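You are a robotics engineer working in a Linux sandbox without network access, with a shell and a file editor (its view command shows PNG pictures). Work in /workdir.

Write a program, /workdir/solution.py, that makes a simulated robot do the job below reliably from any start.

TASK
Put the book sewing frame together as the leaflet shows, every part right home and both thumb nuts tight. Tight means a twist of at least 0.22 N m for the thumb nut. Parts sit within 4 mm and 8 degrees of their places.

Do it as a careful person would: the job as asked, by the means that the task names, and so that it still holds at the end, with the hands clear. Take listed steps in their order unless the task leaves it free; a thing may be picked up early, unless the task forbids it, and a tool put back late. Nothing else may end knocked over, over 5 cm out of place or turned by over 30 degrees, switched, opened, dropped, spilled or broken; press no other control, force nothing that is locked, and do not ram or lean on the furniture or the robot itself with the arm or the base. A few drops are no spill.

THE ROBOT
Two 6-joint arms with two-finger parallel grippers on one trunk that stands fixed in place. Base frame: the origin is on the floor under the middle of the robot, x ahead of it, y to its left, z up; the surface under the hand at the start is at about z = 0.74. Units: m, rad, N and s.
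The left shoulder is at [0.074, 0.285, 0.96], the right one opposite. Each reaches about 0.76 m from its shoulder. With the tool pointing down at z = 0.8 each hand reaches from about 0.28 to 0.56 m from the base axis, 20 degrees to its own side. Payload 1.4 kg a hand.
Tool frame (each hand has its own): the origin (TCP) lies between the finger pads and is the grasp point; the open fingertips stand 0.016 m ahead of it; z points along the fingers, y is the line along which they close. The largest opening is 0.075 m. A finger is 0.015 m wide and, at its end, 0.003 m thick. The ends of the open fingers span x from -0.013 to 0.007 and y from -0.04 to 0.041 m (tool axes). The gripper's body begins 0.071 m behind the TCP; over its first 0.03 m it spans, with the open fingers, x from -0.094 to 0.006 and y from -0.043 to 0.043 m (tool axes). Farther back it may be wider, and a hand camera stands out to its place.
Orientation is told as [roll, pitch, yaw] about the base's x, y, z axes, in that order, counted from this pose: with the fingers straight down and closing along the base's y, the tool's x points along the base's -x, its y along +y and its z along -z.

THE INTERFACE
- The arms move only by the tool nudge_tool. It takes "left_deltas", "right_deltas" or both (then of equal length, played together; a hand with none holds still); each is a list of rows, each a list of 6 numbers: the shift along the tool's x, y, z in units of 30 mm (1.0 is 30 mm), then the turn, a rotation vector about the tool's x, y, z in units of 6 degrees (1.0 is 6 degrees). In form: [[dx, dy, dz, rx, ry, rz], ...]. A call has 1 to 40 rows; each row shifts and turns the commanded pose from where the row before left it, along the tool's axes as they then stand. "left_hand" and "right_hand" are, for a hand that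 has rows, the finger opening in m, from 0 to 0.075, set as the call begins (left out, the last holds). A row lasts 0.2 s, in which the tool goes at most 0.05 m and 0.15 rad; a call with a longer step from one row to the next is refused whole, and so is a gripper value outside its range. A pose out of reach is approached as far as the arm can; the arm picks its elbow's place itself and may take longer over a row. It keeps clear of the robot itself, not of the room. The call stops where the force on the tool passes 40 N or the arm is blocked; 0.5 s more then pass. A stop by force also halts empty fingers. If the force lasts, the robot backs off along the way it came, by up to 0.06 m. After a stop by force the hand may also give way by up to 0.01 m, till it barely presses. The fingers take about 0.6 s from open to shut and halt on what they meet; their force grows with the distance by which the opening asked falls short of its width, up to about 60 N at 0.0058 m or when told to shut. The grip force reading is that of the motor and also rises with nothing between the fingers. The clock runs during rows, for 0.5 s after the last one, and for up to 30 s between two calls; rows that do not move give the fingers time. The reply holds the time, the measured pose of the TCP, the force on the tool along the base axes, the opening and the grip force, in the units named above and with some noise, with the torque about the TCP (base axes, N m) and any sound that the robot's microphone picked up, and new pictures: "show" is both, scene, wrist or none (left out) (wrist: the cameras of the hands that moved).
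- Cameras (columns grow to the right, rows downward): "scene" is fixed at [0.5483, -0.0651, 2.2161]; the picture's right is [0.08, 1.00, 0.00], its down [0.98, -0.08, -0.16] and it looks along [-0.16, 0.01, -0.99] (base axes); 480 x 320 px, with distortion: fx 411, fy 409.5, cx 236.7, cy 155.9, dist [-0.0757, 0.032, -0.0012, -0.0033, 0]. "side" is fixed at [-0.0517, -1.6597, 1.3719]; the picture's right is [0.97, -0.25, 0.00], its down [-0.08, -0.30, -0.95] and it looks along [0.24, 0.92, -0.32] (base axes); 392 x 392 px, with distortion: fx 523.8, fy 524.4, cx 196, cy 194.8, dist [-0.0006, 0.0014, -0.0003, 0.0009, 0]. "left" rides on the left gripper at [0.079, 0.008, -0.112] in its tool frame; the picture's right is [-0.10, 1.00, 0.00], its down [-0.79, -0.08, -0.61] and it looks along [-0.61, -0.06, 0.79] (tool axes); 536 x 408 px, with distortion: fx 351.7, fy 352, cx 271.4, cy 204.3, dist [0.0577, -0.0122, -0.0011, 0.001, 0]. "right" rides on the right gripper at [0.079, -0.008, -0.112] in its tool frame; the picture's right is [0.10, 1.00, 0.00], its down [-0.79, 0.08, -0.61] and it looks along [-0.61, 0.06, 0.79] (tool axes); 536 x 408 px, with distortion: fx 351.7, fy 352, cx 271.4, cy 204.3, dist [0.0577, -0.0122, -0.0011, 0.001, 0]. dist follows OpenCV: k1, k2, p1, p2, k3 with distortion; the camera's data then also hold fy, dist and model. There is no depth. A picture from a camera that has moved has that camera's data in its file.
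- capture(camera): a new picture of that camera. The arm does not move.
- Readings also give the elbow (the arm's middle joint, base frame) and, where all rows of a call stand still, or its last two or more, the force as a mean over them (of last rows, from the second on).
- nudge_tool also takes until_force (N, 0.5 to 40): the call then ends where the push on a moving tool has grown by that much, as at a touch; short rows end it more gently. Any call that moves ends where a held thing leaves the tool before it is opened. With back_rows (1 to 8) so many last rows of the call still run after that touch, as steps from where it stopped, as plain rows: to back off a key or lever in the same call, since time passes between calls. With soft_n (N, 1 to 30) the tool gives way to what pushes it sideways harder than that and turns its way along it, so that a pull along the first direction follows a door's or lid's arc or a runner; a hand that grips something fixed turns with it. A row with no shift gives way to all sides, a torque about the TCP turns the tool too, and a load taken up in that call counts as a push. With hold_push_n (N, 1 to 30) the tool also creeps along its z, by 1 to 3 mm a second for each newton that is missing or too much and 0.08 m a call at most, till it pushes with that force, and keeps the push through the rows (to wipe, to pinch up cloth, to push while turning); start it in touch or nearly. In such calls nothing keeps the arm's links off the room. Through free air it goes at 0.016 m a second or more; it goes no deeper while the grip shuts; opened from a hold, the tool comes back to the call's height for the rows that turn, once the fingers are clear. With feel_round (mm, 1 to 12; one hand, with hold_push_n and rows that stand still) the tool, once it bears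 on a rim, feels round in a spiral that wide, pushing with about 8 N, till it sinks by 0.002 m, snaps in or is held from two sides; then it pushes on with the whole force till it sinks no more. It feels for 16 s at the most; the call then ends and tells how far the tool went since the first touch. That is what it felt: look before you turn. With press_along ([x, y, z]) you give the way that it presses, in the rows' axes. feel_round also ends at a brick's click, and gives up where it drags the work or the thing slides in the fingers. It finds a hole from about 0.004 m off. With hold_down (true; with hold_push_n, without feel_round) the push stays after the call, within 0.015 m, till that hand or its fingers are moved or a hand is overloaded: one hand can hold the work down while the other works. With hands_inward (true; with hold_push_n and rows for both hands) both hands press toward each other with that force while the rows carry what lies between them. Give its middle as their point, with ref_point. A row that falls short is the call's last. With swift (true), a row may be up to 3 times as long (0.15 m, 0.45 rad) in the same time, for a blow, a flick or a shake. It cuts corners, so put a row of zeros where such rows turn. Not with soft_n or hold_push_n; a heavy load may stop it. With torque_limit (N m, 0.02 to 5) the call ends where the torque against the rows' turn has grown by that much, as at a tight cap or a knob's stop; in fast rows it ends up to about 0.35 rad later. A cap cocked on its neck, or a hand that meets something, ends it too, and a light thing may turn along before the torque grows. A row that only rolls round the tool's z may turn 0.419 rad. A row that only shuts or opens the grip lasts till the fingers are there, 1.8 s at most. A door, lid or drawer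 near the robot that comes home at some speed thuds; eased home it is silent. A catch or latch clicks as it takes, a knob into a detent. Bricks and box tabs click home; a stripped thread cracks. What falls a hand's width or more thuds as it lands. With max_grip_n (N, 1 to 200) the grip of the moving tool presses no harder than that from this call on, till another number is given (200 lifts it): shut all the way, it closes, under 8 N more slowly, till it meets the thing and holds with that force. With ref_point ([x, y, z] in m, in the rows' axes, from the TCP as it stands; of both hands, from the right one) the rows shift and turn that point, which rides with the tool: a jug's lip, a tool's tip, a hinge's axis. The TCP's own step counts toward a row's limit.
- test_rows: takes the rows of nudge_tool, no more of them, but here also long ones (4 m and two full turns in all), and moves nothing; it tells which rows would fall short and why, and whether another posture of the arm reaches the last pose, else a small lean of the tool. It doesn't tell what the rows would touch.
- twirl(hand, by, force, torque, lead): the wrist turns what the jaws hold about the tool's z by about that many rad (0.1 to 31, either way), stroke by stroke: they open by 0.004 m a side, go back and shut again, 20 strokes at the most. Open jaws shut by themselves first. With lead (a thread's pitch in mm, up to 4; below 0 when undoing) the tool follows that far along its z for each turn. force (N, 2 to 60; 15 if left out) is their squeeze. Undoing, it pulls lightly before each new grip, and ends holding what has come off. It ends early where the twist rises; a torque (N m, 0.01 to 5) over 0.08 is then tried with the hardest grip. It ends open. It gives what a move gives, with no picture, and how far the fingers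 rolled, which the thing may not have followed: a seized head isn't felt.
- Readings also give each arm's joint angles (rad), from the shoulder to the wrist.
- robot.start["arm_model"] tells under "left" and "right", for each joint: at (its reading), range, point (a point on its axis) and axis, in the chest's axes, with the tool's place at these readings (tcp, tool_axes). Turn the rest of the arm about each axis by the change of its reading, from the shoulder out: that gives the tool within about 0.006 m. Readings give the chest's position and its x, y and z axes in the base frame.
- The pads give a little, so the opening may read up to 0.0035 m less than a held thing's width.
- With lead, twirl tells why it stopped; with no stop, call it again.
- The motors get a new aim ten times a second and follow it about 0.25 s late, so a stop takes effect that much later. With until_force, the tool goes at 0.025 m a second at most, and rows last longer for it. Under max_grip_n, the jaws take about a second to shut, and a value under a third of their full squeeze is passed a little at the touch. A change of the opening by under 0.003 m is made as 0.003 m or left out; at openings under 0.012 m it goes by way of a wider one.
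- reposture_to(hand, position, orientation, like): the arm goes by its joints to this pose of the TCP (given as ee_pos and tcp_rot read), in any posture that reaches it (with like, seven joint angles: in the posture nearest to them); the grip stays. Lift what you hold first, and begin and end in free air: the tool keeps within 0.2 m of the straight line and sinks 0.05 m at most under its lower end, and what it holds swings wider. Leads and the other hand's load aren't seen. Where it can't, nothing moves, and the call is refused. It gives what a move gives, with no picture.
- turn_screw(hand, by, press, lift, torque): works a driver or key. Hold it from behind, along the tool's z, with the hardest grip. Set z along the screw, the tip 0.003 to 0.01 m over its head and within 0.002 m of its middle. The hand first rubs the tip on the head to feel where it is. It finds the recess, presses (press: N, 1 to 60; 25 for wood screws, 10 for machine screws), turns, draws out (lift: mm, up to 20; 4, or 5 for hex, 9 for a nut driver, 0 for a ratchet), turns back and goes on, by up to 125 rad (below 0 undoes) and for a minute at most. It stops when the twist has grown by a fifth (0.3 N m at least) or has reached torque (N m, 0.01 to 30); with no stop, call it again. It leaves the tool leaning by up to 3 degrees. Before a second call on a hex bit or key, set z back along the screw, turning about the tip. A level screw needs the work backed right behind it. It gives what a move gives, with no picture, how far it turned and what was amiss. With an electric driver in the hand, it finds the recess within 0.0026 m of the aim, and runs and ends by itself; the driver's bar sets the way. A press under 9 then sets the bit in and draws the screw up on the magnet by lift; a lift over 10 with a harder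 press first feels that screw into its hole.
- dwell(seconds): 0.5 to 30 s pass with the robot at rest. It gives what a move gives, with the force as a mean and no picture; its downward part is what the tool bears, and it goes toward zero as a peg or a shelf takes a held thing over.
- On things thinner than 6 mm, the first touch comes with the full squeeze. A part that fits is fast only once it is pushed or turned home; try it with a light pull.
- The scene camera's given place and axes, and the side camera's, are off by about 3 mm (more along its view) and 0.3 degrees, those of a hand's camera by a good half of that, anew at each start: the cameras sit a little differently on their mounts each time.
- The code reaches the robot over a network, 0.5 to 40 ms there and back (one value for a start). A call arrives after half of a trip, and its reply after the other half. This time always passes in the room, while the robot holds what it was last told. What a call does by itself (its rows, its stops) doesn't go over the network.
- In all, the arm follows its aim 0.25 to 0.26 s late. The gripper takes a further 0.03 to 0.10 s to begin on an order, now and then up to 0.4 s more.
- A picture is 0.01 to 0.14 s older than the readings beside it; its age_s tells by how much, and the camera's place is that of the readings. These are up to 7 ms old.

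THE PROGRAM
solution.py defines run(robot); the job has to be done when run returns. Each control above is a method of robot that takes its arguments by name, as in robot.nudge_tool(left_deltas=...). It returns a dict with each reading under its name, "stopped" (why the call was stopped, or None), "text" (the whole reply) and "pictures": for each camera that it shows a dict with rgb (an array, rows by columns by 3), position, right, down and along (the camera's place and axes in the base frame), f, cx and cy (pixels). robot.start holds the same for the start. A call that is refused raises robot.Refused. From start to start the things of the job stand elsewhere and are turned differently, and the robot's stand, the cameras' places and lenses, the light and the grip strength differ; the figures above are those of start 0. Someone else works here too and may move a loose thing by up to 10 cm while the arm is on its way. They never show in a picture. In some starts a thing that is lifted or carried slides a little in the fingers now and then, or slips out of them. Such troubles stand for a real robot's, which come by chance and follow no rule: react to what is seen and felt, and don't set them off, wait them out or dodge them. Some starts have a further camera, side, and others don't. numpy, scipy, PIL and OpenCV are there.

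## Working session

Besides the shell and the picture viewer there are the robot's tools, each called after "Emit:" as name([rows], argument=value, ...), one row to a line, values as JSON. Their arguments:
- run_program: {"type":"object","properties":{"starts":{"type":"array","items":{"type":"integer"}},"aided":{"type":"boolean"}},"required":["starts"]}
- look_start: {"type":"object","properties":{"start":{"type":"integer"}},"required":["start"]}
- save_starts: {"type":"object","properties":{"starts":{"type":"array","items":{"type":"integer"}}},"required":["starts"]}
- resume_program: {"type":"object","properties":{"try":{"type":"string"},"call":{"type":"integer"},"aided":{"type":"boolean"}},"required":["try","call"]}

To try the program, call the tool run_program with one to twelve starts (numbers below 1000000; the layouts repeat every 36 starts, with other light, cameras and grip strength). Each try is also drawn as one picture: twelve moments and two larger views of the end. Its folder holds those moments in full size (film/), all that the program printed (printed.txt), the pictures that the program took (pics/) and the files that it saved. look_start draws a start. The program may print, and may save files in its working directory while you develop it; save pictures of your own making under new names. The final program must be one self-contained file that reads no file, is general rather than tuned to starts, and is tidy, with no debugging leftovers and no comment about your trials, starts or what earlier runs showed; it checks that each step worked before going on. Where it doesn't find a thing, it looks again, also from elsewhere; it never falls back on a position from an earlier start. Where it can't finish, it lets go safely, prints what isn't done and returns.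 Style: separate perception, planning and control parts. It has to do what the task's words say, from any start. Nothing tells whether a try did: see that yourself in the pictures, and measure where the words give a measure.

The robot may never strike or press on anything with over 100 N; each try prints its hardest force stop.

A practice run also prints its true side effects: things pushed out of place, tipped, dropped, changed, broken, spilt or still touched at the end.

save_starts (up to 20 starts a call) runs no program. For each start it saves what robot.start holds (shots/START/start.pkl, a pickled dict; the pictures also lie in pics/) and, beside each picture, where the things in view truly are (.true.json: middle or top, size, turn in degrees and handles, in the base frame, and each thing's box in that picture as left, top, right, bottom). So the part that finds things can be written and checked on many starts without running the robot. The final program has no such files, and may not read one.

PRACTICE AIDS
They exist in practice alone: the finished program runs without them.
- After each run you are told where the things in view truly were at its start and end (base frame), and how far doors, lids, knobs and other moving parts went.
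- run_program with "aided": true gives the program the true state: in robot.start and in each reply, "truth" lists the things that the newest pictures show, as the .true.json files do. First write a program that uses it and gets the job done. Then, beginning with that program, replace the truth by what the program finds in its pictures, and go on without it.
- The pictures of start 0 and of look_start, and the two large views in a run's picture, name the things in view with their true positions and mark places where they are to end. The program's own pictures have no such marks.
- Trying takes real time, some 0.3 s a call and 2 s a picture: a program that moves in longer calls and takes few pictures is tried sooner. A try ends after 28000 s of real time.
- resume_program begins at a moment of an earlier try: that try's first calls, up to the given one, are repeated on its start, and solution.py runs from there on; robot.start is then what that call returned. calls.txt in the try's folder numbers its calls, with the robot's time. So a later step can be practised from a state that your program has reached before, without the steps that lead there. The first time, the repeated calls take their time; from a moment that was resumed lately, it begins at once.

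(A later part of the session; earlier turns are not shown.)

View /workdir/v/a.png

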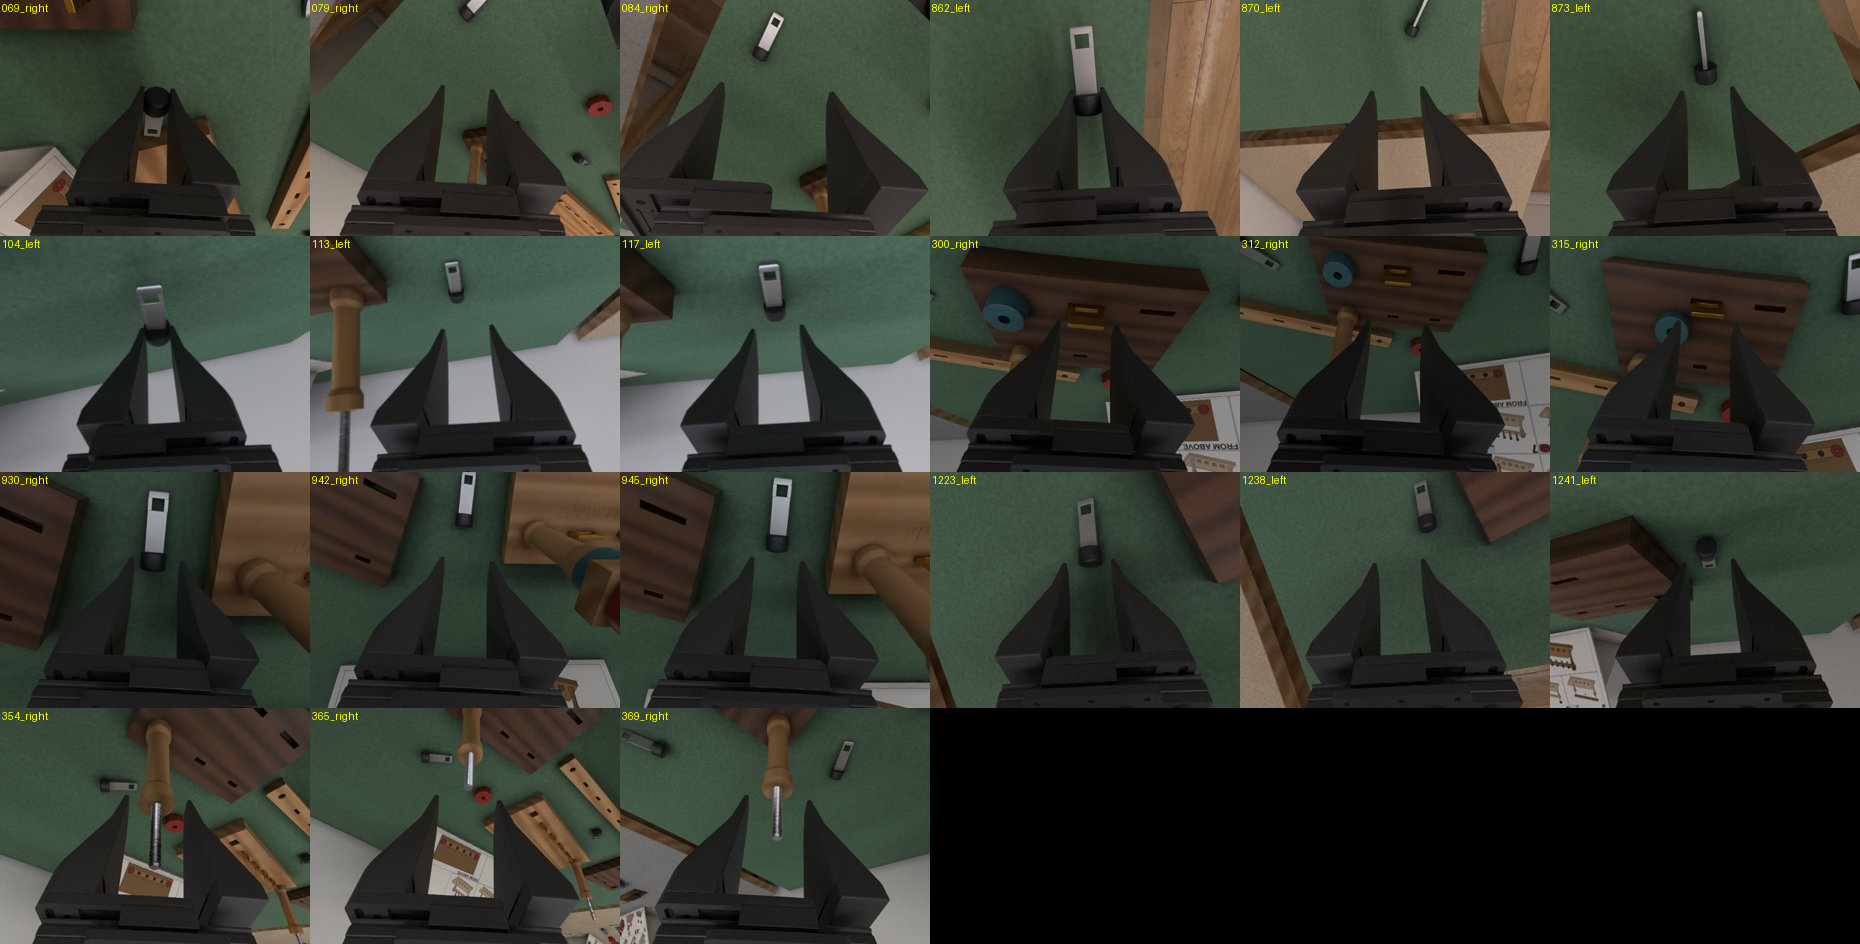

